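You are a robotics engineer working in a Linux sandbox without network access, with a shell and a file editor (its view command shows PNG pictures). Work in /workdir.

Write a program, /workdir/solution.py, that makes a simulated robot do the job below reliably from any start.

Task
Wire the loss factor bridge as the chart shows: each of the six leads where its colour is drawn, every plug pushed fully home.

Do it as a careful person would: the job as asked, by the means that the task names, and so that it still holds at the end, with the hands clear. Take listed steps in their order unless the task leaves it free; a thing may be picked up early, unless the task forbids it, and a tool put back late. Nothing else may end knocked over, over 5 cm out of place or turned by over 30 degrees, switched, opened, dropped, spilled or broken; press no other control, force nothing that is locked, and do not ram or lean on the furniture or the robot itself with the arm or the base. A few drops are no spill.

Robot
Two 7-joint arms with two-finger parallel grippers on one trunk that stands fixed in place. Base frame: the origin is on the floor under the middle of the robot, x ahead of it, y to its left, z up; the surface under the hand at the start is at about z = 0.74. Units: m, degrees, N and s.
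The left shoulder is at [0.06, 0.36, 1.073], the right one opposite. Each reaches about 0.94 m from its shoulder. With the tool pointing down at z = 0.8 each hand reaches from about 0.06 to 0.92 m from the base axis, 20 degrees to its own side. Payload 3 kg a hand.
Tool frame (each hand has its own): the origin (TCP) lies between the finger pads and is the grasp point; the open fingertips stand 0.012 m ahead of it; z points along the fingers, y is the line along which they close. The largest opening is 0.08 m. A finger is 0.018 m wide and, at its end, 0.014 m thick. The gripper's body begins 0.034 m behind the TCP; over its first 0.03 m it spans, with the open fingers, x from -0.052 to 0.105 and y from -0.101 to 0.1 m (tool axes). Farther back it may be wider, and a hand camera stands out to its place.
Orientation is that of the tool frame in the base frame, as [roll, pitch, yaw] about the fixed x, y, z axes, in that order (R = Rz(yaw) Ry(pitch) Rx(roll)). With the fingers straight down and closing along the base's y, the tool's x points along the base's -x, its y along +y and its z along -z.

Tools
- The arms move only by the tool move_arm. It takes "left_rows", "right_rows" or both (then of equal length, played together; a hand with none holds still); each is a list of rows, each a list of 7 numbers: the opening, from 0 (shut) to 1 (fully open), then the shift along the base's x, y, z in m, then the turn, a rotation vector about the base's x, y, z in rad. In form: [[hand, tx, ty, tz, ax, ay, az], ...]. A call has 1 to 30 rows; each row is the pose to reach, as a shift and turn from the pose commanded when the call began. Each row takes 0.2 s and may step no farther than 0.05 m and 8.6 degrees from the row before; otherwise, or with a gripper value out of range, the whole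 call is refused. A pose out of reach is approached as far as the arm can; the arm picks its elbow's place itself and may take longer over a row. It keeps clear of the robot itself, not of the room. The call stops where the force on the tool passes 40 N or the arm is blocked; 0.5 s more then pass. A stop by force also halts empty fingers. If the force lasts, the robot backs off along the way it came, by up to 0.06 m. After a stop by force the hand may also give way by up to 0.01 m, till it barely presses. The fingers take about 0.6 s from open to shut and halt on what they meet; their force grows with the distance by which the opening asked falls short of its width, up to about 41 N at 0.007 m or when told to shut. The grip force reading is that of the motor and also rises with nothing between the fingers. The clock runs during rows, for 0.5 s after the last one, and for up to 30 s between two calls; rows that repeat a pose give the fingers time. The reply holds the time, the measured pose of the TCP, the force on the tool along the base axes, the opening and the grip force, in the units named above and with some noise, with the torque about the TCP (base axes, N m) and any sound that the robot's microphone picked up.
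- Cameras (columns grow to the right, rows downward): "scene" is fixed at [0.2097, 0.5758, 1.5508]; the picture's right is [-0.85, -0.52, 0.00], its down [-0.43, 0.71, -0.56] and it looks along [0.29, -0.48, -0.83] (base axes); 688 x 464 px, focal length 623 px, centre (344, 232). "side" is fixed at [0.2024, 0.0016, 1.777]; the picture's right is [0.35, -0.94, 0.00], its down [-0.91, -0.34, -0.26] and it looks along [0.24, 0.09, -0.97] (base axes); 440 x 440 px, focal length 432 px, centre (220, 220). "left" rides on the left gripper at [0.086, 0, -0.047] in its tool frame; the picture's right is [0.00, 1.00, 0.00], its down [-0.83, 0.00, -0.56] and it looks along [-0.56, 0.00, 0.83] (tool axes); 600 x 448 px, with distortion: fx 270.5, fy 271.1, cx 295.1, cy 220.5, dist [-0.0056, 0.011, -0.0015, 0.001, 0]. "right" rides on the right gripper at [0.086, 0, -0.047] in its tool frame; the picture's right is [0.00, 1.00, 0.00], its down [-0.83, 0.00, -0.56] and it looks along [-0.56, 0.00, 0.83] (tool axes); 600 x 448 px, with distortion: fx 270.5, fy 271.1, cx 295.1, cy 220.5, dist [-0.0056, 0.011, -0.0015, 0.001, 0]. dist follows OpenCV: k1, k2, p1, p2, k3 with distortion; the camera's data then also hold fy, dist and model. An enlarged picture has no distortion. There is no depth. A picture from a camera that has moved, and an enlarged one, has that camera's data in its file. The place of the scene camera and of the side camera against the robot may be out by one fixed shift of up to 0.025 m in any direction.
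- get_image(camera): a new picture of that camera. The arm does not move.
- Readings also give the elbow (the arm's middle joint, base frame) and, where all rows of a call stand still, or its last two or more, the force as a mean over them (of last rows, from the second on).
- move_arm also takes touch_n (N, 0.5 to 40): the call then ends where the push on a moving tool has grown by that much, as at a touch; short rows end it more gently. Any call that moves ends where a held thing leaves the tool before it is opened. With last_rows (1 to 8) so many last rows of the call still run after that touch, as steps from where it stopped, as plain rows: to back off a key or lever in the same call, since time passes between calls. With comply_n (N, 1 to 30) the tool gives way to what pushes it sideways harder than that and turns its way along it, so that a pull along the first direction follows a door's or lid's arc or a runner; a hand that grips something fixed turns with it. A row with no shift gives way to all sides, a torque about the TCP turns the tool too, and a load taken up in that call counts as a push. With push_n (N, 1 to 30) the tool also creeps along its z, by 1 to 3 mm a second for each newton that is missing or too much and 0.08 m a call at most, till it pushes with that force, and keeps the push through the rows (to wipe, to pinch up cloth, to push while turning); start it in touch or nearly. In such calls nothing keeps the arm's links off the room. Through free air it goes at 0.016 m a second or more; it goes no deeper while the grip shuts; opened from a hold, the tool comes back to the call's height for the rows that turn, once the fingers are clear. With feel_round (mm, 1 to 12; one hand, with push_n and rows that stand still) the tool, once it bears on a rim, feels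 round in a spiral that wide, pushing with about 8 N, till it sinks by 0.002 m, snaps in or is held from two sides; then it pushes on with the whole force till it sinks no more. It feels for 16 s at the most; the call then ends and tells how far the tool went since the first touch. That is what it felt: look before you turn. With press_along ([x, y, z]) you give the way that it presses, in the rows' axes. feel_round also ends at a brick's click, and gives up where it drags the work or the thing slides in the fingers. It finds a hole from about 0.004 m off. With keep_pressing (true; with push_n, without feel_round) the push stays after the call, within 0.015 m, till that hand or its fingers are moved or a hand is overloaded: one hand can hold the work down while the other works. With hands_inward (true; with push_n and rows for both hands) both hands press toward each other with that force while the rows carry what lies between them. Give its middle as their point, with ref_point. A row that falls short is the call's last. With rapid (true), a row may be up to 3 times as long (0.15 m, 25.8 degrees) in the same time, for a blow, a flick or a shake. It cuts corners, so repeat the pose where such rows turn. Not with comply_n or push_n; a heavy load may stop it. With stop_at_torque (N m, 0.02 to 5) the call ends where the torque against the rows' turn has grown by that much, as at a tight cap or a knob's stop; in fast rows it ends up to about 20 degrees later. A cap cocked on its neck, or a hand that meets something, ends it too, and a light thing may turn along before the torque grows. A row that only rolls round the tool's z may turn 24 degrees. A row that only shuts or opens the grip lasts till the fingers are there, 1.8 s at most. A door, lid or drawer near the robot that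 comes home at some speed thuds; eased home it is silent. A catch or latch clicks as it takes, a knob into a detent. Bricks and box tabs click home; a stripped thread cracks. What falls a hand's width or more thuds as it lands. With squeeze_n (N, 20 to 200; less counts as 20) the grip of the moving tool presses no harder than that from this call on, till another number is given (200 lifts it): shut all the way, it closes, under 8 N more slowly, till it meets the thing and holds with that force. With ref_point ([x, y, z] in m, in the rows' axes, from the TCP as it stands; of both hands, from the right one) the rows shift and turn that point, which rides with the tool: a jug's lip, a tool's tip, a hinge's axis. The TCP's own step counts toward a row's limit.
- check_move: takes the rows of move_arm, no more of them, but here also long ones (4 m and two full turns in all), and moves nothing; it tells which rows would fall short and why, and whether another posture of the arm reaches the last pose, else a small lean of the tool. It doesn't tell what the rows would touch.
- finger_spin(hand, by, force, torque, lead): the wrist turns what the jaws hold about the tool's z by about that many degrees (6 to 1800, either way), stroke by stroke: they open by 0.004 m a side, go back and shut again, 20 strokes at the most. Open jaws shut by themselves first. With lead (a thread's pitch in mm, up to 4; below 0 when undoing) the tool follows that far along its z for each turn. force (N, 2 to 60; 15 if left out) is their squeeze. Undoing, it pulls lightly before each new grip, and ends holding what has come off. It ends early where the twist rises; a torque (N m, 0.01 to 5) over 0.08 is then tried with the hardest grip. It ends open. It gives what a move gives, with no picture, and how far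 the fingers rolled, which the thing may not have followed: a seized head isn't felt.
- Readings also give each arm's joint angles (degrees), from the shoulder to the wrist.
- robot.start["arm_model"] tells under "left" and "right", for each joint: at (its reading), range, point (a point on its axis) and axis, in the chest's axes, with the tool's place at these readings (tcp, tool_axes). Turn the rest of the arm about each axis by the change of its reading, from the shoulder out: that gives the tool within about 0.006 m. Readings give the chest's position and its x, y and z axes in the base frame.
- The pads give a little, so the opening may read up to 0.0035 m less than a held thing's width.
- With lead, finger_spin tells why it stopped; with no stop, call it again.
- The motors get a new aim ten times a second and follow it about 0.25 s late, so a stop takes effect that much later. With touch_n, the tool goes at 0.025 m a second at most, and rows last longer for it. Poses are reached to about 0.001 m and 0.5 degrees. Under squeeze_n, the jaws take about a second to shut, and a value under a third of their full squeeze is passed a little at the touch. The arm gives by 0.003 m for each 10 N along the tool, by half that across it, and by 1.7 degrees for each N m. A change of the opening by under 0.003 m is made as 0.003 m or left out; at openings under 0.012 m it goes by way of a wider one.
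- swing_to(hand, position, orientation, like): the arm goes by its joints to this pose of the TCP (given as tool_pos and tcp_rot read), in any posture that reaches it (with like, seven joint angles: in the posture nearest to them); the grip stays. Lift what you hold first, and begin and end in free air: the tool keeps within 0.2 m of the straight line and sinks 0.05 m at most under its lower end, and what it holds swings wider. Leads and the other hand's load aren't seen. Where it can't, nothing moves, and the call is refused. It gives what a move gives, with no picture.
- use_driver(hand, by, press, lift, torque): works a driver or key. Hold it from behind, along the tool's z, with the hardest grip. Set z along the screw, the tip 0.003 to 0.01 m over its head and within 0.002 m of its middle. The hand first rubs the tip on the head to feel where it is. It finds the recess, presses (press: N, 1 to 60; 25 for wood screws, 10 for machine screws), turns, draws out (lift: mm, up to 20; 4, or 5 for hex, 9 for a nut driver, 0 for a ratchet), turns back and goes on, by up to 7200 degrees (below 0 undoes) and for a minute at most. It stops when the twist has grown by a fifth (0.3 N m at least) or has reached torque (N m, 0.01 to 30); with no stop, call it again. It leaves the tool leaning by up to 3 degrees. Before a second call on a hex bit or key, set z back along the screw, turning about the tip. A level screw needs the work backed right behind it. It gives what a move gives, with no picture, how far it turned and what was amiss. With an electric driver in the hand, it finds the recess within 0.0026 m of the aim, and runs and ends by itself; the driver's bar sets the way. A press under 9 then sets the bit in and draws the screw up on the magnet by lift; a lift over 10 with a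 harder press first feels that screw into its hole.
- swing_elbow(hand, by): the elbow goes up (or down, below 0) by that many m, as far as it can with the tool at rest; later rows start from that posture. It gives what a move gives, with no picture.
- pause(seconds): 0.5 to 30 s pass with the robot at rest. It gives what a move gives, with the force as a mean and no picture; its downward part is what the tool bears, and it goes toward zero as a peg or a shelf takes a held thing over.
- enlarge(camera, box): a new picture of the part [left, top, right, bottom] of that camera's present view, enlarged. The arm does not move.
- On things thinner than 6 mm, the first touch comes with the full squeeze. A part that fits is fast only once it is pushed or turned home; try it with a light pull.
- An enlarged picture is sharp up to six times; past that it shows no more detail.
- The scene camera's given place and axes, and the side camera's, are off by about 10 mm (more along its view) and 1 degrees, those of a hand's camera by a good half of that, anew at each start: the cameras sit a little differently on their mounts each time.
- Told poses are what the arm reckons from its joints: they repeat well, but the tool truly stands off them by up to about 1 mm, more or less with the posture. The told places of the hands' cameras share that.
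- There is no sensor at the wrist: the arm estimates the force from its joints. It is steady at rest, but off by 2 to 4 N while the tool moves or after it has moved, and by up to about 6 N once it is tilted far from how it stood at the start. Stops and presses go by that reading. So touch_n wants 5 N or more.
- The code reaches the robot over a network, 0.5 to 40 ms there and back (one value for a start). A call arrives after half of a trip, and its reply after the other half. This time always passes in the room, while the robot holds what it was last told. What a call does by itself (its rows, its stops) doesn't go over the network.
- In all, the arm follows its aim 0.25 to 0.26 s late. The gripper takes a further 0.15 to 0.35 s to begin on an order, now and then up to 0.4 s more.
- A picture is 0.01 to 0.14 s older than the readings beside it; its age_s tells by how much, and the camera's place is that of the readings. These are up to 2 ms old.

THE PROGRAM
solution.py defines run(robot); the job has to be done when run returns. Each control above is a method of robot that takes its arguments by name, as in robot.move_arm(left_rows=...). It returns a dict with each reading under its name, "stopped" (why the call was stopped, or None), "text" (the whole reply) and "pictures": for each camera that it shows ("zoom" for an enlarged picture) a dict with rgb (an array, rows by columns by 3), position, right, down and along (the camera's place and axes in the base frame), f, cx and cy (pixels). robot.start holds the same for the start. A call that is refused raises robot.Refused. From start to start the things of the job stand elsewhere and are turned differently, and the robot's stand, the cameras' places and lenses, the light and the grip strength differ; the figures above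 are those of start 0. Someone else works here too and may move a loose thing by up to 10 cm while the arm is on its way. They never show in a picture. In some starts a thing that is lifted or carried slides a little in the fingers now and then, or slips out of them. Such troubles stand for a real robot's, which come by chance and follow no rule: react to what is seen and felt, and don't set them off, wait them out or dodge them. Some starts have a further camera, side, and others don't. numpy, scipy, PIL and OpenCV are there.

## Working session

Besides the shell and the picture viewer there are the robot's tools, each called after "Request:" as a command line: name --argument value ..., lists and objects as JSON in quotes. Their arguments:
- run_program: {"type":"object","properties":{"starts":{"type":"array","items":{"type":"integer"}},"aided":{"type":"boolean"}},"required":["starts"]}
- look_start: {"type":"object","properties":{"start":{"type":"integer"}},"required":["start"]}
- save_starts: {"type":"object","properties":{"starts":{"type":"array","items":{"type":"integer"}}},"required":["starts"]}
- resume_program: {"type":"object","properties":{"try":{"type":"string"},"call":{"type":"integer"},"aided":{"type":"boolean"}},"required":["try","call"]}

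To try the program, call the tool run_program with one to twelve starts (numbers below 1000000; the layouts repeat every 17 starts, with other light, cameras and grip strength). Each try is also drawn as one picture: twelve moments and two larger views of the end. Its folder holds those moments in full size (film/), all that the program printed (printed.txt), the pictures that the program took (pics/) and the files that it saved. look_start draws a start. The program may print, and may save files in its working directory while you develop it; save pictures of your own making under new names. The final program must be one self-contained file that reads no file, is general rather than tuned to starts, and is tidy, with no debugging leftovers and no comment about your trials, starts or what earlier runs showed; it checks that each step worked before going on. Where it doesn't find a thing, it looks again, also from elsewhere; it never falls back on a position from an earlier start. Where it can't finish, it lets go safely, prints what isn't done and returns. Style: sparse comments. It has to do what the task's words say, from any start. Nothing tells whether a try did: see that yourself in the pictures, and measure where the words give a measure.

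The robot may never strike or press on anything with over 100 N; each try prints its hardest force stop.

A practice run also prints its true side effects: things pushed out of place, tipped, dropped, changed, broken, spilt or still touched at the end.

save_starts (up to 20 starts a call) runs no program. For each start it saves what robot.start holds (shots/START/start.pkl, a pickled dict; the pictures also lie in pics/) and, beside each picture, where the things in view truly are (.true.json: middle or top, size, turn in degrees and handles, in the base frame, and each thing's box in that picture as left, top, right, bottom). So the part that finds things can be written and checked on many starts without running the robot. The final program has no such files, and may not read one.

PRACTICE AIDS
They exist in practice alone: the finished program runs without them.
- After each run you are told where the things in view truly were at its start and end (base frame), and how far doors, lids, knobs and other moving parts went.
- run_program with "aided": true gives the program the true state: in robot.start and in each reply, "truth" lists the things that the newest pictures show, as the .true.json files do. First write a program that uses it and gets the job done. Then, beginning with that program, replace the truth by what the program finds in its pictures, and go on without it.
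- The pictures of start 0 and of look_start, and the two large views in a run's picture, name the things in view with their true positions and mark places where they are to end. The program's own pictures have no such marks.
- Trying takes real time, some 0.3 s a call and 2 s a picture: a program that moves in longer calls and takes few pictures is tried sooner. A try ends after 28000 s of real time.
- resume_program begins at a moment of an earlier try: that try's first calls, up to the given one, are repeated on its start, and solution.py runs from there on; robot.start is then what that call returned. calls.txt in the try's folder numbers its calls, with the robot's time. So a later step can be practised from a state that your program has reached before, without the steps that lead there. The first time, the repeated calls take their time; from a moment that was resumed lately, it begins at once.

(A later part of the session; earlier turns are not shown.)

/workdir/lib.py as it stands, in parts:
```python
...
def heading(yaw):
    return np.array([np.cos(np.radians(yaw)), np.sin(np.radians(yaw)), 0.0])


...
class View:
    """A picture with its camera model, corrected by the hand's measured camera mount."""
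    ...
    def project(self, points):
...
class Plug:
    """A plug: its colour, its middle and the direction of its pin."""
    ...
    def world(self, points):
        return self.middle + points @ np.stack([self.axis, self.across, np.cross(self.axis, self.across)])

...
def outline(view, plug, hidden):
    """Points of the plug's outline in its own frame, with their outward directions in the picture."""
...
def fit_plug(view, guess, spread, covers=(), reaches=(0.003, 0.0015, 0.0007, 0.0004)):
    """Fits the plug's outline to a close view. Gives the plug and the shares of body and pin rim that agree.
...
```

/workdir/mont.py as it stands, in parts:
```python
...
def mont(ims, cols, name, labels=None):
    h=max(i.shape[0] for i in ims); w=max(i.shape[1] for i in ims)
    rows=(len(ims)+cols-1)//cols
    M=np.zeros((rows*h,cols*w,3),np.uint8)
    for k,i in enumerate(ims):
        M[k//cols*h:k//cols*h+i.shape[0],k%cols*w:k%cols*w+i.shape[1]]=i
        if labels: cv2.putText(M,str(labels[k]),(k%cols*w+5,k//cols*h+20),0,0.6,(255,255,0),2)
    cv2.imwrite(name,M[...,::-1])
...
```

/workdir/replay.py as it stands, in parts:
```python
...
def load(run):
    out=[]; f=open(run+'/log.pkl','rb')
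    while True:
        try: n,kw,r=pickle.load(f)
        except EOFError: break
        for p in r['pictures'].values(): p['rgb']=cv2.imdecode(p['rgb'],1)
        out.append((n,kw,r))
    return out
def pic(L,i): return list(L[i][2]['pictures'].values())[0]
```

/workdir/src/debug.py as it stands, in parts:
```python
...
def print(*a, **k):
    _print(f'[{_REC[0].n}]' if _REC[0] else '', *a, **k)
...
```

```bash
cd /workdir && cat src/10_base.py
```

```text
"""Wires the loss factor bridge: six leads, twelve plugs, as the chart shows."""
import itertools

import cv2
import numpy as np
from scipy import ndimage
from scipy.optimize import least_squares
from scipy.spatial.transform import Rotation

TABLE_Z = 0.74
SOCKET_Z = TABLE_Z + 0.040
UP = np.array([0.0, 0.0, 1.0])
SIDE = {"left": 1, "right": -1}
FULL_GAP = 0.08

# The sockets from left to right: capacitor 0-2, source 3-5, bridge 6-9, specimen 10-11.
SOCKET_COLOURS = ("red", "black", "black", "red", "red", "green", "black", "black", "green", "black", "red", "black")
SOCKET_SPOTS = 0.286 - np.array([0, 42, 84, 155, 199, 243, 319, 361, 403, 445, 526, 572]) / 1000


class Trouble(Exception):
    """A step did not work."""


def unit(v):
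    return np.asarray(v, float) / np.linalg.norm(v)


def wrap(angle):
    return (angle + 180.0) % 360.0 - 180.0


def heading(yaw):
    return np.array([np.cos(np.radians(yaw)), np.sin(np.radians(yaw)), 0.0])


def yaw_of(v):
    return float(np.degrees(np.arctan2(v[1], v[0])))


FINGERS_DOWN = np.diag([1.0, -1.0, -1.0])


def attitude(angles):
    """Tool axes for (yaw, tilt, roll): the camera side faces yaw and the fingers lean that way by tilt."""
    yaw, tilt, roll = angles
    return Rotation.from_euler("ZXY", [yaw, roll, -tilt], degrees=True).as_matrix() @ FINGERS_DOWN


def angles_of(axes, near_yaw):
    yaw, roll, pitch = Rotation.from_matrix(axes @ FINGERS_DOWN).as_euler("ZXY", degrees=True)
    return np.array([near_yaw + wrap(yaw - near_yaw), -pitch, roll])


class View:
    """A picture with its camera model, corrected by the hand's measured camera mount."""

    def __init__(self, picture, mount):
        self.rgb = picture.get("rgb")
        self.told_axes = np.stack([picture["right"], picture["down"], picture["along"]], 1)
        self.told_position = np.array(picture["position"], float)
        self.focal = np.array([picture["f"], picture.get("fy", picture["f"])])
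        self.centre = np.array([picture["cx"], picture["cy"]]) - 0.5
        self.dist = np.array(picture.get("dist", np.zeros(5)), float)
        self.set_mount(mount)

    def set_mount(self, mount):
        self.axes = self.told_axes @ Rotation.from_rotvec(mount[:3]).as_matrix()
        self.position = self.told_position + self.told_axes @ mount[3:]

    def project(self, points):
        local = (np.asarray(points, float) - self.position) @ self.axes
        n = local[..., :2] / np.maximum(local[..., 2:], 1e-3)
        if self.dist.any():
            k1, k2, p1, p2, k3 = self.dist
            x, y = np.clip(n[..., 0], -2, 2), np.clip(n[..., 1], -2, 2)
            r2 = x * x + y * y
            gain = 1 + r2 * (k1 + r2 * (k2 + r2 * k3))
            n = np.stack([x * gain + 2 * p1 * x * y + p2 * (r2 + 2 * x * x),
                          y * gain + 2 * p2 * x * y + p1 * (r2 + 2 * y * y)], -1)
        return n * self.focal + self.centre

    def depth(self, points):
        return (np.asarray(points) - self.position) @ self.axes[:, 2]

    def rays(self, pixels):
        n = (np.asarray(pixels, float).reshape(-1, 1, 2) - self.centre) / self.focal
        n = cv2.undistortPoints(n, np.eye(3), self.dist).reshape(-1, 2)
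        return np.c_[n, np.ones(len(n))] @ self.axes.T

    def on_level(self, pixels, z):
        d = self.rays(pixels)
        return self.position + d * ((z - self.position[2]) / np.minimum(d[:, 2], -1e-3))[:, None]

    def sees(self, points, margin=2):
        uv = self.project(points)
        rows, cols = self.rgb.shape[:2]
        return ((uv >= margin) & (uv <= np.array([cols, rows]) - 1 - margin)).all(-1)

    def sample(self, grid, image=None):
        uv = self.project(grid).astype(np.float32)
        image = self.rgb if image is None else image
        return cv2.remap(image, uv[..., 0], uv[..., 1], cv2.INTER_LINEAR, borderMode=cv2.BORDER_REPLICATE)


class Arm:
    """One arm: keeps its commanded pose, moves it along straight lines and takes pictures."""

    def __init__(self, robot, name):
        self.robot, self.name, self.side = robot, name, SIDE[name]
        self.reply = robot.start
        self.angles = np.array([180.0 * self.side, 0.0, 0.0])
        self.sync()
        self.gap = min(self.read("finger_gap"), FULL_GAP)
        self.mount, self.row = np.zeros(6), None
        self.lens = robot.start["pictures"][name]
        camera = View(self.lens, self.mount)
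        self.camera_at = (camera.position - self.position) @ self.axes()
        self.camera_axes = self.axes().T @ camera.axes

    def read(self, what):
        return self.reply[f"{self.name}_{what}"]

    def at(self):
        return np.array(self.read("tool_pos"))

    def axes(self):
        return Rotation.from_euler("xyz", self.read("tcp_rot"), degrees=True).as_matrix()

    def force(self):
        return np.array(self.read("wrist_force"))

    def sync(self):
        self.position, self.angles = self.at(), angles_of(self.axes(), self.angles[0])

    def step_to(self, position, angles, gap):
        turn = Rotation.from_matrix(attitude(angles) @ attitude(self.angles).T).as_rotvec()
        return [float(v) for v in (gap / FULL_GAP, *(position - self.position), *turn)]

    def poses_along(self, waypoints, step, turn):
        poses, (p0, a0) = [], (self.position, self.angles)
        for p1, a1 in waypoints:
            p1 = p0 if p1 is None else np.array(p1, float)
            a1 = a0 if a1 is None else np.array(a1, float)
            n = int(np.ceil(max(np.linalg.norm(p1 - p0) / step, np.linalg.norm(a1 - a0) / turn, 1e-6)))
            poses += [(p0 + (p1 - p0) * k / n, a0 + (a1 - a0) * k / n) for k in range(1, n + 1)]
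            p0, a0 = p1, a1
        return poses

    def follow(self, waypoints, gap=None, step=0.04, turn=7.0, rest=1, **options):
        """Moves through (position, angles) waypoints; True if the last one was reached."""
        self.gap = self.gap if gap is None else gap
        poses = self.poses_along(waypoints, step, turn)
        poses += [poses[-1]] * rest
        while poses:
            count = 30 if abs(poses[min(len(poses), 30) - 1][1][0] - self.angles[0]) < 150 else 20
            batch, poses = poses[:count], poses[count:]
            rows = [self.step_to(p, a, self.gap) for p, a in batch]
            self.reply = self.robot.move_arm(**{f"{self.name}_rows": rows}, **options)
            self.position, self.angles = batch[-1]
            off_turn = Rotation.from_matrix(self.axes() @ attitude(self.angles).T).magnitude()
            if self.reply["stopped"] or np.linalg.norm(self.at() - self.position) > 0.012 or off_turn > 0.06:
                self.sync()
                return False
        return True

    def go(self, position=None, angles=None, **options):
        return self.follow([(position, angles)], **options)

    def camera(self, position=None, angles=None):
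        """The camera model, without a picture, at the present or a given pose."""
        position = self.at() if position is None else position
        axes = self.axes() if angles is None else attitude(angles)
        right, down, along = (axes @ self.camera_axes).T
        return View(dict(self.lens, position=position + axes @ self.camera_at, right=right, down=down, along=along),
                    self.mount)

    def aimed(self, target, distance, angles, lift=0.0):
        """The TCP position at which the camera looks at target, which shows lift degrees above the middle."""
        axes = attitude(angles)
        sight = axes @ self.camera_axes @ [0.0, -np.sin(np.radians(lift)), np.cos(np.radians(lift))]
        return np.asarray(target) - distance * sight - axes @ self.camera_at

    def picture(self, box=None):
        if box is None:
            return View(self.robot.get_image(camera=self.name)["pictures"][self.name], self.mount)
        return View(self.robot.enlarge(camera=self.name, box=box)["pictures"]["zoom"], self.mount)

    def close_up(self, points, margin):
        """An enlarged picture that holds the points with a margin in metres round them."""
        camera = self.camera()
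        points = np.atleast_2d(points)
        uv = camera.project(points)
        pad = margin * camera.focal[0] / max(camera.depth(points).min(), 0.03)
        size = np.array(camera.rgb.shape[1::-1])
        extent = np.clip(uv.max(0) - uv.min(0) + 2 * pad, size / 6, size)
        corner = np.clip((uv.max(0) + uv.min(0) - extent) / 2, 0, size - extent)
        return self.picture([int(v) for v in (*corner, *(corner + extent))])

    def park(self):
        spot = np.array([0.42, 0.56 * self.side, 1.02])
        if np.linalg.norm(self.position - spot) > 0.01:
            above = np.r_[self.position[:2], max(self.position[2], 0.92)]
            self.follow([(above, None), (spot, (35 * self.side, 15, 0))], rest=0)
```

```bash
cd /workdir && cat src/20_sockets.py src/30_plugs.py
```

```text
class Row:
    """The row of instruments: where its middle socket line lies and which way the plugs go in."""

    def __init__(self, pose):
        self.pose = np.array(pose, float)
        self.middle = self.pose[:3]
        self.yaw = float(np.degrees(self.pose[3]))
        self.inward, self.leftward = heading(self.yaw), heading(self.yaw + 90)
        self.sockets = self.middle + np.outer(SOCKET_SPOTS, self.leftward)

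    def local(self, points):
        """Distance beyond the socket faces and to the left of the middle."""
        d = np.asarray(points) - self.middle
        return d @ self.inward, d @ self.leftward

    def place(self, ahead, left, z):
        return np.r_[(self.middle + ahead * self.inward + left * self.leftward)[:2], z]


def disc(radius):
    return cv2.getStructuringElement(cv2.MORPH_ELLIPSE, (2 * radius + 1,) * 2)


def socket_spots(view):
    """Round red, green or black spots on white panels, as (view, pixel, place at socket height, colour)."""
    rgb = cv2.GaussianBlur(view.rgb, (0, 0), 0.7).astype(np.float32)
    low, high = rgb.min(2), rgb.max(2)
    paper = cv2.morphologyEx(low, cv2.MORPH_CLOSE, np.ones((61, 61), np.uint8))
    ink = ((low < 0.55 * paper) | (low < 0.6 * high)).astype(np.uint8)
    found = []
    contours, tree = cv2.findContours(ink, cv2.RETR_CCOMP, cv2.CHAIN_APPROX_NONE)
    for contour, links in zip(contours, tree[0] if contours else []):
        area = cv2.contourArea(contour)
        if links[3] >= 0 or not 60 < area < 4000:
            continue
        blob = cv2.drawContours(np.zeros_like(ink), [contour], -1, 1, -1)
        blob = cv2.morphologyEx(blob, cv2.MORPH_OPEN, disc(int(0.25 * np.sqrt(area))))
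        if blob.sum() < 0.5 * area:
            continue
        contour = max(cv2.findContours(blob, cv2.RETR_EXTERNAL, cv2.CHAIN_APPROX_NONE)[0], key=len)
        if len(contour) < 12:
            continue
        pixel, sizes, _ = cv2.fitEllipse(contour)
        place = view.on_level(pixel, SOCKET_Z)[0]
        width = np.sqrt(sizes[0] * sizes[1]) * view.depth(place) / view.focal[0]
        roundness = cv2.contourArea(contour) / (np.pi * sizes[0] * sizes[1] / 4)
        if 0.014 < width < 0.028 and roundness > 0.93 and min(sizes) > 0.45 * max(sizes) and place[0] < 1.0:
            r, g, b = np.median(rgb[blob > 0], 0)
            found.append((view, pixel, place, "red" if r > 1.5 * g else "green" if g > 1.3 * r else "black"))
    return found


def match_row(spots):
    """Lays the row's pattern over the spots; gives the row and the (view, socket, pixel) sightings."""
    best = (0, None, [])
    places = np.array([spot[2] for spot in spots])
    fits = np.array([[spot[3] == colour for colour in SOCKET_COLOURS] for spot in spots])
    pairs = [(i, k) for i in range(len(spots)) for k in range(12) if fits[i, k]]
    for (i, k), (j, m) in itertools.product(pairs, pairs):
        if m < k + 4:
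            continue
        leftward = (places[i] - places[j]) / (SOCKET_SPOTS[k] - SOCKET_SPOTS[m])
        if abs(np.linalg.norm(leftward) - 1) > 0.12 or leftward[1] < 0.6:
            continue
        middle = places[i] - SOCKET_SPOTS[k] * leftward
        misses = np.linalg.norm(places[:, None] - middle - np.outer(SOCKET_SPOTS, leftward), axis=2)
        hits = fits & (misses < 0.008)
        if hits.any(0).sum() > best[0]:
            best = (hits.any(0).sum(), Row([*middle, np.radians(yaw_of(leftward) - 90)]),
                    [(spots[n][0], socket, spots[n][1]) for n, socket in zip(*np.nonzero(hits))])
    return best[1:] if best[0] >= 9 else (None, [])


def find_ring(view, guess, inward, reach):
    """The pixel of the bright ring round a socket's hole within reach of the guess, or None."""
    pitch = 0.00015
    if unit(guess - view.position) @ inward < 0.3 or not view.sees(guess, 8):
        return None
    across = np.cross(inward, UP)
    half, search = 30, int(reach / pitch)
    ticks = np.arange(-half - search, half + search + 1) * pitch
    patch = view.sample(guess + ticks[None, :, None] * across - ticks[:, None, None] * UP)
    radius = np.hypot(*np.meshgrid(*[np.arange(-half, half + 1) * pitch] * 2))
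    ring = np.exp(-((radius - 0.0028) / 0.0004) ** 2) - 0.5 * (radius < 0.0023)
    score = cv2.matchTemplate(patch.min(2).astype(np.float32), ring.astype(np.float32), cv2.TM_CCOEFF_NORMED)
    _, best, _, (col, line) = cv2.minMaxLoc(score)
    if best < 0.6 or not (0 < col < 2 * search and 0 < line < 2 * search):
        return None
    place = guess + (col - search) * pitch * across - (line - search) * pitch * UP
    return view.project(place) if view.sees(place, 6) else None


def ring_sightings(views, row, reach):
    found = [(view, k, find_ring(view, row.sockets[k], row.inward, reach)) for view in views for k in range(12)]
    return [sighting for sighting in found if sighting[2] is not None]


def adjust(arm, sightings):
    """Fits the arm's camera mount and its idea of the row to the sightings; gives the typical misfit."""
    views = list({id(view): view for view, _, _ in sightings}.values())
    groups = [(view, [k for v, k, _ in sightings if v is view], np.array([uv for v, _, uv in sightings if v is view]))
              for view in views]

    def misfits(x):
        sockets, parts = Row(x[6:]).sockets, []
        for view, numbers, pixels in groups:
            view.set_mount(x[:6])
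            points = sockets[numbers]
            parts.append(((view.project(points) - pixels) * view.depth(points)[:, None] / view.focal).ravel())
        return np.concatenate(parts)

    def residuals(x):
        return np.r_[x[:3] / 0.015, x[3:6] / 0.01, (x[8] - SOCKET_Z) / 0.001, misfits(x) / 0.0006]

    x = least_squares(residuals, np.r_[arm.mount, arm.row.pose], loss="soft_l1", x_scale=0.001).x
    arm.mount, arm.row = x[:6], Row(x[6:])
    return float(np.median(np.abs(misfits(x))))


def find_row(arm):
    """Looks at the instruments from the front, from several places if need be, until the row is found."""
    for x, y, z in ((0.44, 0.0, 0.96), (0.40, 0.12, 1.0), (0.48, -0.10, 0.98), (0.52, 0.2, 0.94)):
        arm.go((x, y * arm.side + 0.02, z), (180 * arm.side, -22, 0), rest=2)
        views = [arm.picture([left, 50, left + 300, 274]) for left in (0, 150, 300)]
        arm.row, sightings = match_row([spot for view in views for spot in socket_spots(view)])
        if arm.row:
            adjust(arm, sightings)
            return views
    raise Trouble("the sockets were not found")


def calibrate(arm, views):
    """Views the arm's near sockets from several sides to learn how its camera truly sits."""
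    own = np.arange(0, 7) if arm.side > 0 else np.arange(5, 12)
    sightings = ring_sightings(views, arm.row, 0.008)
    for yaw, tilt, roll, distance, lift in ((150, -10, 0, 0.27, -12), (35, 45, 0, 0.24, 26), (0, 50, 20, 0.24, 24),
                                            (0, 50, -20, 0.24, 24), (0, 35, 0, 0.19, 31)):
        angles = (arm.row.yaw + yaw * arm.side, tilt, roll * arm.side)
        spot = arm.aimed(arm.row.sockets[own].mean(0), distance, angles, lift)
        high = np.r_[spot[:2], max(spot[2], 0.93)] if abs(angles[0] - arm.angles[0]) > 60 else spot
        arm.follow([(high, angles), (spot, angles)], rest=2)
        views = views + [arm.close_up(arm.row.sockets[own], 0.015)]
        sightings += ring_sightings(views[-1:], arm.row, 0.018)
        if sightings:
            adjust(arm, sightings)
    for view in views:
        view.set_mount(arm.mount)
    sightings = ring_sightings(views, arm.row, 0.003)
    if len({id(view) for view, _, _ in sightings}) < 5 or adjust(arm, sightings) > 0.0006:
        raise Trouble(f"the {arm.name} camera could not be calibrated")
    print(arm.name, len(sightings), round(adjust(arm, sightings)*1000, 2), np.degrees(arm.mount[:3]).round(2), (arm.mount[3:]*1000).round(1), arm.row.pose)  # DBG


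def lathe(profile, sides):
    """Corners of a prism-like body along x, from (x, half width across flats) in mm; it lies on a flat."""
    turn = (np.arange(sides) + 0.5) * 2 * np.pi / sides
    rim = np.stack([np.cos(turn), np.sin(turn)], 1) / np.cos(np.pi / sides)
    return np.array([[x, *(half * corner)] for x, half in profile for corner in rim]) / 1000


def block(xs, ys, zs):
    return np.array(list(itertools.product(xs, ys, zs)), float)


PLUG_RADIUS, PIN_TIP, PIN_LENGTH, PLUG_TAIL = 0.008, 0.030, 0.014, -0.030
PLUG_BODY = lathe([(16, 6.8), (14.5, 7.9), (-15.5, 7.9), (-20, 5.6)], 8)
PLUG_PIN = lathe([(16, 2), (27.5, 2), (29, 1.6), (30, 0.8)], 16)
PLUG_SLEEVE = lathe([(-20, 4.4), (-30, 3.0)], 16)


class Plug:
    """A plug: its colour, its middle and the direction of its pin."""

    def __init__(self, colour, middle, axis):
        self.colour, self.middle, self.axis = colour, np.array(middle, float), unit(axis)
        self.yaw = yaw_of(self.axis)
        self.pitch = float(np.degrees(np.arcsin(self.axis[2])))
        self.across = heading(self.yaw + 90)

    def along(self, distance):
        return self.middle + distance * self.axis

    def world(self, points):
        return self.middle + points @ np.stack([self.axis, self.across, np.cross(self.axis, self.across)])

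    def moved(self, change):
        shift = change[0] * self.axis + change[1] * self.across + change[2] * UP
        pitch = np.radians(self.pitch) + change[4]
        axis = np.cos(pitch) * heading(self.yaw + np.degrees(change[3])) + np.sin(pitch) * UP
        return Plug(self.colour, self.middle + shift, axis)


def colour_layers(rgb, usable):
    """For each lead colour how surely each pixel shows it, from 0 to 1; gold pins count as yellow."""
    rgb = rgb.astype(np.float32)
    grey = np.median(rgb[usable], 0)
    rgb = rgb * (grey.mean() / np.maximum(grey, 1)).astype(np.float32)
    hue = cv2.cvtColor(rgb / 255, cv2.COLOR_RGB2HSV)[..., 0]
    low, high = rgb.min(2), rgb.max(2)
    vivid = np.clip(((high - low) / np.maximum(high, 0.6 * grey.mean()) - 0.2) / 0.2, 0, 1)
    bands = {"red": (hue > 330) | (hue < 18), "yellow": (hue >= 18) & (hue < 75),
             "green": (hue >= 90) & (hue < 180), "blue": (hue >= 190) & (hue < 260)}
    return {colour: vivid * band for colour, band in bands.items()}, rgb


def shadow_of(view, bodies, shape):
    """The pixels that convex bodies cover."""
    mask = np.zeros(shape[:2], np.uint8)
    for corners in bodies:
        corners = corners[view.depth(corners) > 0.005]
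        if len(corners) > 2:
            cv2.fillConvexPoly(mask, cv2.convexHull(np.clip(view.project(corners), -9e3, 9e3).astype(np.int32)), 1)
    return mask


def outline(view, plug, hidden):
    """Points of the plug's outline in its own frame, with their outward directions in the picture."""
    parts = (PLUG_BODY, PLUG_PIN, PLUG_SLEEVE)
    flat = [view.project(plug.world(part)).astype(np.float32) for part in parts]
    hulls = [cv2.convexHull(uv, returnPoints=False)[:, 0] for uv in flat]
    scale = view.focal[0] / view.depth(plug.middle)
    points, normals, pins = [], [], []
    for n, (part, uv, hull) in enumerate(zip(parts, flat, hulls)):
        others = [flat[m][hulls[m]] for m in range(3) if m != n and (n != 1 or m != 0)]
        ends = list(zip(hull, np.roll(hull, -1)))
        lengths = np.cumsum([0] + [np.linalg.norm(uv[b] - uv[a]) for a, b in ends])
        for at in np.arange(0, lengths[-1], 0.0005 * scale):
            k = np.searchsorted(lengths, at, "right") - 1
            (a, b), share = ends[k], (at - lengths[k]) / (lengths[k + 1] - lengths[k])
            point, pixel = part[a] + share * (part[b] - part[a]), uv[a] + share * (uv[b] - uv[a])
            normal = unit([uv[b][1] - uv[a][1], uv[a][0] - uv[b][0]])
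            col, line = np.round(pixel + 0.0005 * scale * normal).astype(int)
            if (not (3 < col < hidden.shape[1] - 4 and 3 < line < hidden.shape[0] - 4) or hidden[line, col]
                    or (n == 1 and point[0] < 0.019) or (n == 2 and point[0] < PLUG_TAIL + 0.001)
                    or any(cv2.pointPolygonTest(o, tuple(map(float, pixel)), True) > -0.0004 * scale for o in others)):
                continue
            points.append(point)
            normals.append(normal)
            pins.append(n == 1)
    return np.array(points), np.array(normals), np.array(pins)


def edge_images(view, colour):
    """Two pictures that fall off sharply at the rim of the plug's body and of its pin."""
    rgb = cv2.GaussianBlur(view.rgb.astype(np.float32), (0, 0), 0.7)
    r, g, b = np.moveaxis(rgb / np.maximum(np.median(rgb.mean(2)), 30), 2, 0)
    gold = (r + g) / 2 - b - np.abs(r - 1.25 * g) / 2
    body = {"red": r - g, "green": g - r, "blue": b - r, "yellow": gold, "black": -(r + g + b) / 3}[colour]
    return body, gold


def edges_near(images, pixels, normals, pins, reach):
    """The offset in pixels of the sharpest outward fall along each normal, and its strength."""
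    ticks = np.arange(-reach - 1.5, reach + 1.6, 0.25)
    lines = (pixels[:, None] + ticks[None, :, None] * normals[:, None]).astype(np.float32)
    body, pin = (cv2.remap(image, lines[..., 0], lines[..., 1], cv2.INTER_CUBIC, borderMode=cv2.BORDER_REPLICATE)
                 for image in images)
    profile = np.where(pins[:, None], pin, body)
    fall = ndimage.gaussian_filter1d(profile[:, :-8] - profile[:, 8:], 1.5, axis=1)
    ticks = ticks[4:-4]
    best = np.clip((fall * (1 - 0.4 * np.abs(ticks) / (reach + 1))).argmax(1), 1, len(ticks) - 2)
    before, peak, after = (fall[np.arange(len(best)), best + k] for k in (-1, 0, 1))
    nudge = np.clip(0.5 * (before - after) / np.minimum(before - 2 * peak + after, -1e-6), -2, 2)
    return ticks[best] + 0.25 * nudge, peak


def fit_plug(view, guess, spread, covers=(), reaches=(0.003, 0.0015, 0.0007, 0.0004)):
    """Fits the plug's outline to a close view. Gives the plug and the shares of body and pin rim that agree.

    spread is how far the guess may be off: along, across and up in m, in yaw and pitch in radians.
    """
    images, hidden = edge_images(view, guess.colour), shadow_of(view, covers, view.rgb.shape)
    scale = view.focal[0] / view.depth(guess.middle)
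    change, spread = np.zeros(5), np.array(spread)
    for reach in np.repeat(reaches, 2):
        plug = guess.moved(change)
        points, normals, pins = outline(view, plug, hidden)
        if len(points) < 20:
            return guess, 0.0, 0.0
        pixels = view.project(plug.world(points))
        offsets, strengths = edges_near(images, pixels, normals, pins, max(reach * scale, 2.0))
        found = pixels + offsets[:, None] * normals
        weights = np.clip((strengths - 0.02) / 0.08, 0, 1)
        noise = max(reach / 4, 0.4 / scale)

        def misses(x):
            return ((view.project(guess.moved(x).world(points)) - found) * normals).sum(1) / scale

        def residuals(x):
            return np.r_[weights * np.arcsinh(2 * misses(x) / noise) / 2, x / spread]

        change = least_squares(residuals, change, loss="cauchy", x_scale=spread, max_nfev=12).x
    agree = (np.abs(misses(change)) < max(0.00025, 0.8 / scale)) & (weights > 0.3)
    return guess.moved(change), float(agree[~pins].mean()), float(agree[pins].mean()) if pins.any() else 0.0
```

```bash
cd /workdir && cat src/40_table.py src/debug.py src/survey_main.py t5.py replay.py mont.py
```

```text
COLOURS = ("red", "green", "blue", "yellow", "black")
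UNSEEN, BARE = -2, -1
CELL = 0.001
TABLE_AHEAD, TABLE_LEFT = (-0.355, 0.13), (-0.51, 0.495)


def plug_stencils():
    """For 72 directions: a plug's body, the strip round it, its pin and its sleeve, in table cells."""
    ahead, left = np.meshgrid(*[np.arange(40, -41, -1.0)] * 2, indexing="ij")
    stencils = []
    for turn in np.radians(np.arange(0, 360, 5)):
        s = ahead * np.cos(turn) + left * np.sin(turn)
        t = np.abs(left * np.cos(turn) - ahead * np.sin(turn))
        body = (s < 15) & (s > -19) & (t < np.minimum(7.2, 15 + 0.55 * s))
        rim = ((s < 15) & (s > -19) & (t > 9.5) & (t < 12.5)) | ((s > 19) & (s < 28) & (t > 4) & (t < 9))
        rim |= (s < -24) & (s > -31) & (t > 6) & (t < 10)
        pin, beyond = (s > 19) & (s < 29) & (t < 1.7), (s > 32.5) & (s < 39) & (t < 2.5)
        sleeve = (s < -20) & (s > -35) & (t < 2.5)
        body, rim, pin, beyond, sleeve = (np.float32(m / m.sum()) for m in (body, rim, pin, beyond, sleeve))
        stencils.append((body, 0.25 * sleeve - 0.7 * rim, 0.4 * pin - 0.25 * beyond))
    return stencils


class Table:
    """A map from above of what lies on the table in front of the instruments, and the loose plugs on it."""

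    def __init__(self, row):
        self.row = row
        ahead = np.arange(TABLE_AHEAD[1], TABLE_AHEAD[0], -CELL)
        left = np.arange(TABLE_LEFT[1], TABLE_LEFT[0], -CELL)
        self.grid = (row.place(0, 0, TABLE_Z + PLUG_RADIUS) + ahead[:, None, None] * row.inward
                     + left[None, :, None] * row.leftward)
        self.kind = np.full(self.grid.shape[:2], UNSEEN, np.int8)
        self.plugs = []
        self.stencils = plug_stencils()

    def cell(self, points):
        ahead, left = self.row.local(points)
        lines, cols = np.round((TABLE_AHEAD[1] - ahead) / CELL), np.round((TABLE_LEFT[1] - left) / CELL)
        return (np.clip(lines, 0, self.kind.shape[0] - 1).astype(int),
                np.clip(cols, 0, self.kind.shape[1] - 1).astype(int))

    def kinds(self, points):
        return self.kind[self.cell(points)]

    def update(self, view, covers):
        """Takes in a view; covers are convex bodies that hide the table. Gives the plugs that it shows."""
        in_frame = view.sees(self.grid)
        lines, cols = np.nonzero(in_frame.any(1))[0], np.nonzero(in_frame.any(0))[0]
        if len(lines) < 20 or len(cols) < 20:
            return []
        part = np.s_[lines[0]:lines[-1] + 1, cols[0]:cols[-1] + 1]
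        grid = self.grid[part]
        seen = in_frame[part] & (view.sample(grid, shadow_of(view, covers, view.rgb.shape)) == 0)
        if seen.sum() < 400:
            return []
        pixels_per_cell = CELL * view.focal[0] / (view.position[2] - TABLE_Z)
        rgb = view.sample(grid, cv2.GaussianBlur(view.rgb, (0, 0), 0.35 * max(pixels_per_cell, 1)))
        layers, rgb = colour_layers(rgb, seen)
        vivid = sum(layers.values())
        layers["black"] = self.darkness(rgb, seen & (vivid < 0.2)) * (1 - cv2.dilate(vivid, disc(1)))
        stack = np.stack([layers[colour] * seen for colour in COLOURS]).astype(np.float32)
        self.kind[part][seen] = np.where(stack.max(0) > 0.5, stack.argmax(0), BARE)[seen]
        found = self.find_plugs(stack, seen, grid)
        shown = np.zeros_like(in_frame)
        shown[part] = seen
        self.plugs = found + [plug for plug in self.plugs
                              if shown[self.cell(plug.middle + np.outer(np.arange(-20, 31, 5) / 1000, plug.axis))].mean() < 0.7
                              and all(np.linalg.norm(plug.middle - new.middle) > 0.014 for new in found)]
        self.debug = (rgb, stack, seen, part)  # DBG
        return found

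    @staticmethod
    def darkness(rgb, grey):
        bright = rgb.mean(2)
        nearest = ndimage.distance_transform_edt(~grey[::4, ::4], return_distances=False, return_indices=True)
        ground = ndimage.percentile_filter(bright[::4, ::4][tuple(nearest)], 65, size=(9, 13))
        ground = cv2.resize(cv2.GaussianBlur(ground, (0, 0), 1), bright.shape[::-1])
        return np.clip((0.8 - bright / np.maximum(ground, 1)) / 0.22, 0, 1)

    def find_plugs(self, stack, seen, grid):
        pad = 52
        stack = np.pad(stack, ((0, 0), (pad, pad), (pad, pad)))
        unseen = np.pad(~seen, pad, constant_values=True)
        candidates = []
        for n, colour in enumerate(COLOURS):
            own = stack[n]
            filled = cv2.morphologyEx(own, cv2.MORPH_CLOSE, disc(3 if colour == "black" else 1))
            doubtful = np.maximum(stack[[m for m in range(4) if m != n]].sum(0), unseen)
            body = np.maximum(filled, 0.5 * doubtful).astype(np.float32)
            thick = cv2.blur(filled, (13, 13))
            peaks = (thick > 0.55) & (thick >= cv2.dilate(thick, disc(9)))
            taken = np.zeros(own.shape, np.uint8)
            for line, col in np.argwhere(peaks[pad:-pad, pad:-pad]) + pad:
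                if taken[line, col]:
                    continue
                cv2.circle(taken, (int(col), int(line)), 7, 1, -1)
                window = np.s_[line - pad:line + pad + 1, col - pad:col + pad + 1]
                scores = np.array([sum(cv2.matchTemplate(layer[window], stencil, cv2.TM_CCORR)
                                       for layer, stencil in zip((body, own, stack[3]), stencils))
                                   for stencils in self.stencils])
                turn, down, right = np.unravel_index(scores.argmax(), scores.shape)
                middle = (grid[line - pad, col - pad] - (down - pad + 40) * CELL * self.row.inward
                          - (right - pad + 40) * CELL * self.row.leftward)
                candidates.append((scores.max(), Plug(colour, middle, heading(self.row.yaw + 5 * turn))))
        plugs = []
        for score, plug in sorted(candidates, key=lambda candidate: -candidate[0]):
            plug.score = score
            if score > 0.95 and all(np.linalg.norm(plug.middle - other.middle) > 0.014 for other in plugs):
                plugs.append(plug)
        self.candidates = candidates  # DBG
        return plugs


import pickle as _pk, time as _tm, zlib as _z
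class _Rec:
    def __init__(s, r):
        s._r = r; s.Refused = r.Refused; s.start = r.start; s._f = open('log.pkl', 'wb'); s.n = 0
        s._dump('start', {}, r.start)
    def _dump(s, name, kw, rep):
        rep = dict(rep)
        rep['pictures'] = {c: dict(p, rgb=cv2.imencode('.png', p['rgb'])[1]) for c, p in rep.get('pictures', {}).items()}
        _pk.dump((name, kw, rep), s._f); s._f.flush()
    def __getattr__(s, name):
        def call(**kw):
            rep = getattr(s._r, name)(**kw); s.n += 1; s._dump(name, kw, rep)
            if rep.get('stopped'): print(f'    [{s.n}] {name} stopped:', rep['stopped'][:110])
            return rep
        return call
_run = run
_print = print
_REC = [None]
def print(*a, **k):
    _print(f'[{_REC[0].n}]' if _REC[0] else '', *a, **k)
def run(robot):
    np.set_printoptions(precision=4, suppress=True, linewidth=200)
    _REC[0] = _Rec(robot); t = _tm.time()
    try: _run(_REC[0])
    finally: print('real', round(_tm.time()-t))


def run(robot):
    arms = [Arm(robot, n) for n in SIDE]
    for a in arms:
        a.go((0.44, 0.5 * a.side, 1.06), (180 * a.side, 0, 0), rest=0)
    s, views = find_sockets(arms[0])
    for a in arms:
        s = calibrate(a, s, views); views = []
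        _pk.dump((s, a.mount), open(a.name+'.pkl','wb'))
        n = panel_normals(s).mean(0); f = yaw_of(n); left = heading(f + 90); mid = (s[0] + s[-1]) / 2
        for k in (0.12, 0.38):
            ang = (f, 20, 0)
            p = mid - 0.185 * n + k * a.side * left; p[2] = 1.0
            a.go(p, ang); a.picture([80, 0, 520, 330])
        a.park()
import lib as S, pickle, numpy as np, cv2, time
from replay import *
from mont import mont
np.set_printoptions(precision=4,suppress=True,linewidth=200)
PAL=np.array([[255,0,0],[0,200,0],[0,80,255],[255,220,0],[0,0,0],[90,60,90],[170,170,170]],np.uint8)
ims=[]
for k in (1,3,6,8,10,14):
    L=load(f'runs/008_start{k}'); idx=[i for i,(n,kw,r) in enumerate(L) if n=='enlarge' and kw['box']==[80,0,520,330]]
    s,_=pickle.load(open(f'runs/008_start{k}/left.pkl','rb')); s2,_=pickle.load(open(f'runs/008_start{k}/right.pkl','rb'))
    row=S.Row([*((s[0]+s2[-1])/2),0]); T=S.Table(row); t=time.time(); lo=[];hi=[]
    for j,i in enumerate(idx):
        m=pickle.load(open(f'runs/008_start{k}/%s.pkl'%('left' if j<2 else 'right'),'rb'))[1]
        v=S.View(pic(L,i),m); v.rgb=v.rgb[:405]
        f=T.update(v,[np.array([row.place(*c) for c in S.block((0,0.11),(-0.325,0.325),(0.74,0.87))])])
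        hi+=[round(float(p.score),2) for p in f]
        lo+=[(p.colour[:3],round(float(sc),2)) for sc,p in T.candidates if sc>0.7 and all(np.linalg.norm(p.middle-q.middle)>0.014 for q in f)]
    tr=[t_ for t_ in L[0][2]['truth'] if 'plug' in t_['name']]
    err=[]
    for t_ in tr:
        p=min(T.plugs,key=lambda p:np.linalg.norm(p.middle-t_['centre'])); err.append((round(float(np.linalg.norm(p.middle-t_['centre'])*1000),1),int(S.wrap(p.yaw-t_['yaw']-90))))
    print(k,len(T.plugs),round(time.time()-t,1),sorted(hi)[:5],lo,err)
    im=PAL[T.kind].copy()
    for p in T.plugs:
        a=T.cell(p.middle);b=T.cell(p.along(0.03)); cv2.line(im,(int(a[1]),int(a[0])),(int(b[1]),int(b[0])),(255,255,255),1)
    ims.append(im[90:])
mont(ims,2,'v/a.png')
m=np.r_[np.radians([0.77,-0.17,0.37]),-0.0021,-0.0028,0.007]
L=load('runs/009_start0'); idx=[i for i,(n,kw,r) in enumerate(L) if n=='enlarge']
for j,(c,y,col) in enumerate((([0.498,-0.037,0.748],14,'green'),([0.523,-0.173,0.748],22,'red'),([0.510,0.052,0.748],-2,'black'))):
    v=S.View(pic(L,idx[2*j+1]),m); t=time.time()
    p,a,b=S.fit_plug(v,S.Plug(col,np.array(c)+[0.001,0.001,0],S.heading(y+3)),(0.005,0.005,0.005,0.2,0.2)); print(col,p.middle,round(p.yaw,1),round(p.pitch,1),a,b,round(time.time()-t,2))
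import pickle, cv2, numpy as np, glob
def load(run):
    out=[]; f=open(run+'/log.pkl','rb')
    while True:
        try: n,kw,r=pickle.load(f)
        except EOFError: break
        for p in r['pictures'].values(): p['rgb']=cv2.imdecode(p['rgb'],1)
        out.append((n,kw,r))
    return out
def pic(L,i): return list(L[i][2]['pictures'].values())[0]
import pickle, numpy as np, cv2, sys
def load(i): return pickle.load(open(f'shots/{i}/start.pkl','rb'))
def mont(ims, cols, name, labels=None):
    h=max(i.shape[0] for i in ims); w=max(i.shape[1] for i in ims)
    rows=(len(ims)+cols-1)//cols
    M=np.zeros((rows*h,cols*w,3),np.uint8)
    for k,i in enumerate(ims):
        M[k//cols*h:k//cols*h+i.shape[0],k%cols*w:k%cols*w+i.shape[1]]=i
        if labels: cv2.putText(M,str(labels[k]),(k%cols*w+5,k//cols*h+20),0,0.6,(255,255,0),2)
    cv2.imwrite(name,M[...,::-1])
if __name__=='__main__':
    S=[load(i) for i in range(17)]
    for a in range(0,17,6):
        mont([s['pictures']['scene']['rgb'] for s in S[a:a+6]],3,f'v/scene{a}.png',list(range(a,a+6)))
    for i,s in enumerate(S):
        print(i,s['left_tool_pos'],s['right_tool_pos'],s['chest position'],list(s['pictures']), s['pictures']['scene']['position'], s['pictures']['left']['f'], s['arm_model']['left']['point'][0])
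```

View /workdir/start0/pics/000_scene.png

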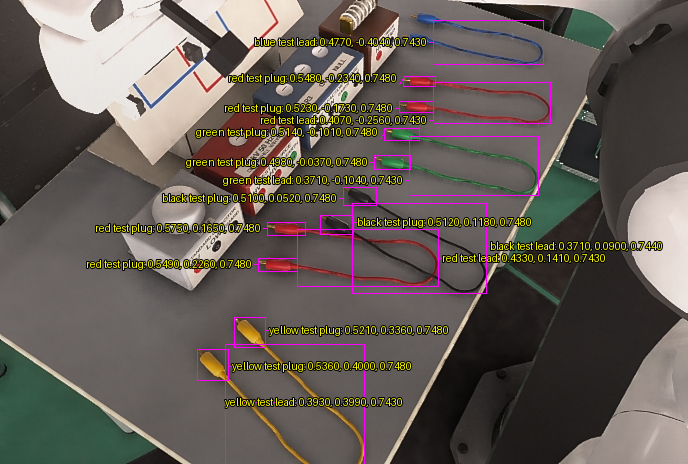

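View /workdir/v/a.png

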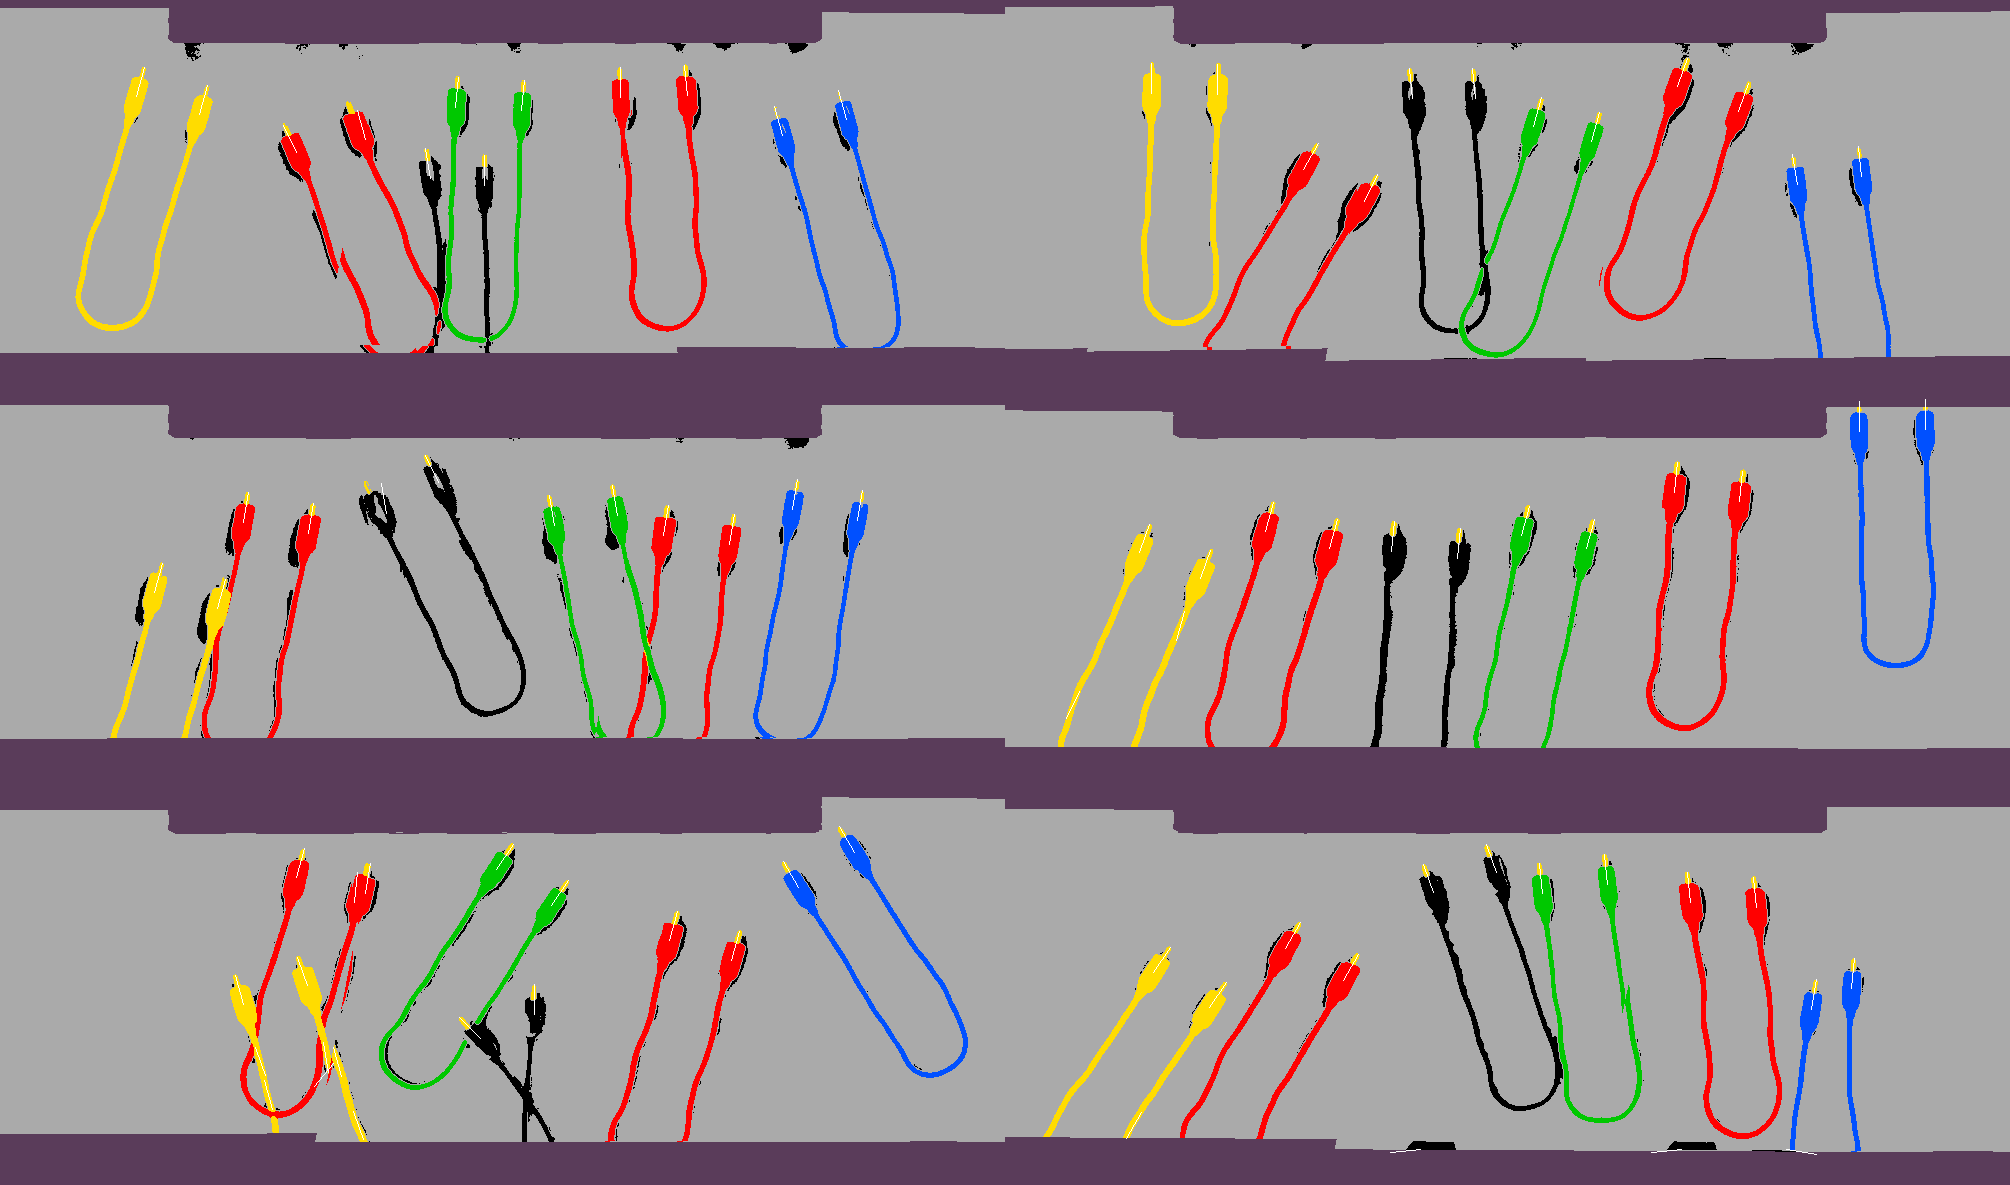

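```bash
cd /workdir && cat src/probe.py; cat > mklib.sh <<'E'
#!/bin/sh
cat src/[1-8]0_*.py > lib.py
E
chmod +x mklib.sh; ./mklib.sh; cat > t6.py <<'E'
import lib as S, pickle, numpy as np, cv2, time
from replay import *
from mont import mont
np.set_printoptions(precision=4,suppress=True,linewidth=200)
m=np.r_[np.radians([0.77,-0.17,0.37]),-0.0021,-0.0028,0.007]
L=load('runs/009_start0'); idx=[i for i,(n,kw,r) in enumerate(L) if n=='enlarge']
print([(n,kw.get('box')) for n,kw,r in L])
ims=[]
for j,(c,y,col) in enumerate((([0.498,-0.037,0.748],14,'green'),([0.523,-0.173,0.748],22,'red'),([0.510,0.052,0.748],-2,'black'))):
    v=S.View(pic(L,idx[2*j+1]),m); t=time.time()
    p,a,b=S.fit_plug(v,S.Plug(col,np.array(c)+[0.001,0.001,0],S.heading(y+3)),(0.005,0.005,0.0001,0.2,0.002)); print(col,p.middle,round(p.yaw,1),round(p.pitch,1),a,b,round(time.time()-t,2), v.position, v.focal, v.rgb.shape)
    im=v.rgb.copy(); pts,nr,pins=S.outline(v,p,np.zeros(im.shape[:2],np.uint8))
    im=cv2.resize(im,None,fx=1.5,fy=1.5,interpolation=cv2.INTER_CUBIC)
    for u in v.project(p.world(pts)): cv2.circle(im,tuple(np.round((u+0.5)*1.5-0.5).astype(int).tolist()),1,(255,255,255),-1)
    ims.append(im)
mont(ims,3,'v/a.png')
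E
python3 t6.py
```

```text
def run(robot):
    L, R = Arm(robot, 'left'), Arm(robot, 'right')
    R.mount = np.r_[np.radians([0.77,-0.17,0.37]),-0.0021,-0.0028,0.007]
    L.park(); R.go((0.45,-0.1,1.0),(-90,0,0)); R.go(None,(0,35,0))
    for c,y in (([0.498,-0.037,0.748],14),([0.523,-0.173,0.748],22),([0.510,0.052,0.748],-2)):
        c=np.array(c); u=heading(y)
        R.go(c+0.02*u+[0,0,0.03],(y,10,0),rest=2)
        R.close_up([c+0.016*u],0.012)
        R.go(c-0.03*u+[0,0,0.03],(y,35,0),rest=2)
        R.close_up([c-0.03*u,c+0.03*u],0.003)
[('start', None), ('move_arm', None), ('move_arm', None), ('move_arm', None), ('move_arm', None), ('enlarge', [251, 281, 351, 355]), ('move_arm', None), ('enlarge', [249, 187, 349, 348]), ('move_arm', None), ('enlarge', [250, 282, 350, 357]), ('move_arm', None), ('enlarge', [250, 187, 350, 348]), ('move_arm', None), ('enlarge', [249, 280, 349, 355]), ('move_arm', None), ('enlarge', [249, 187, 349, 348])]
green [ 0.4974 -0.0373  0.7455] 14.6 0.0 1.0 1.0 0.1 [ 0.5136 -0.0313  0.8599] [750.2 750.2] (447, 600, 3)
red [ 0.5231 -0.1723  0.746 ] 22.4 0.0 1.0 1.0 0.1 [ 0.5374 -0.1647  0.8599] [750.2 750.2] (447, 600, 3)
black [0.5089 0.0526 0.7455] -1.6 -0.0 0.8743961352657005 1.0 0.11 [0.5266 0.0534 0.8599] [750.2 750.2] (447, 600, 3)
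```

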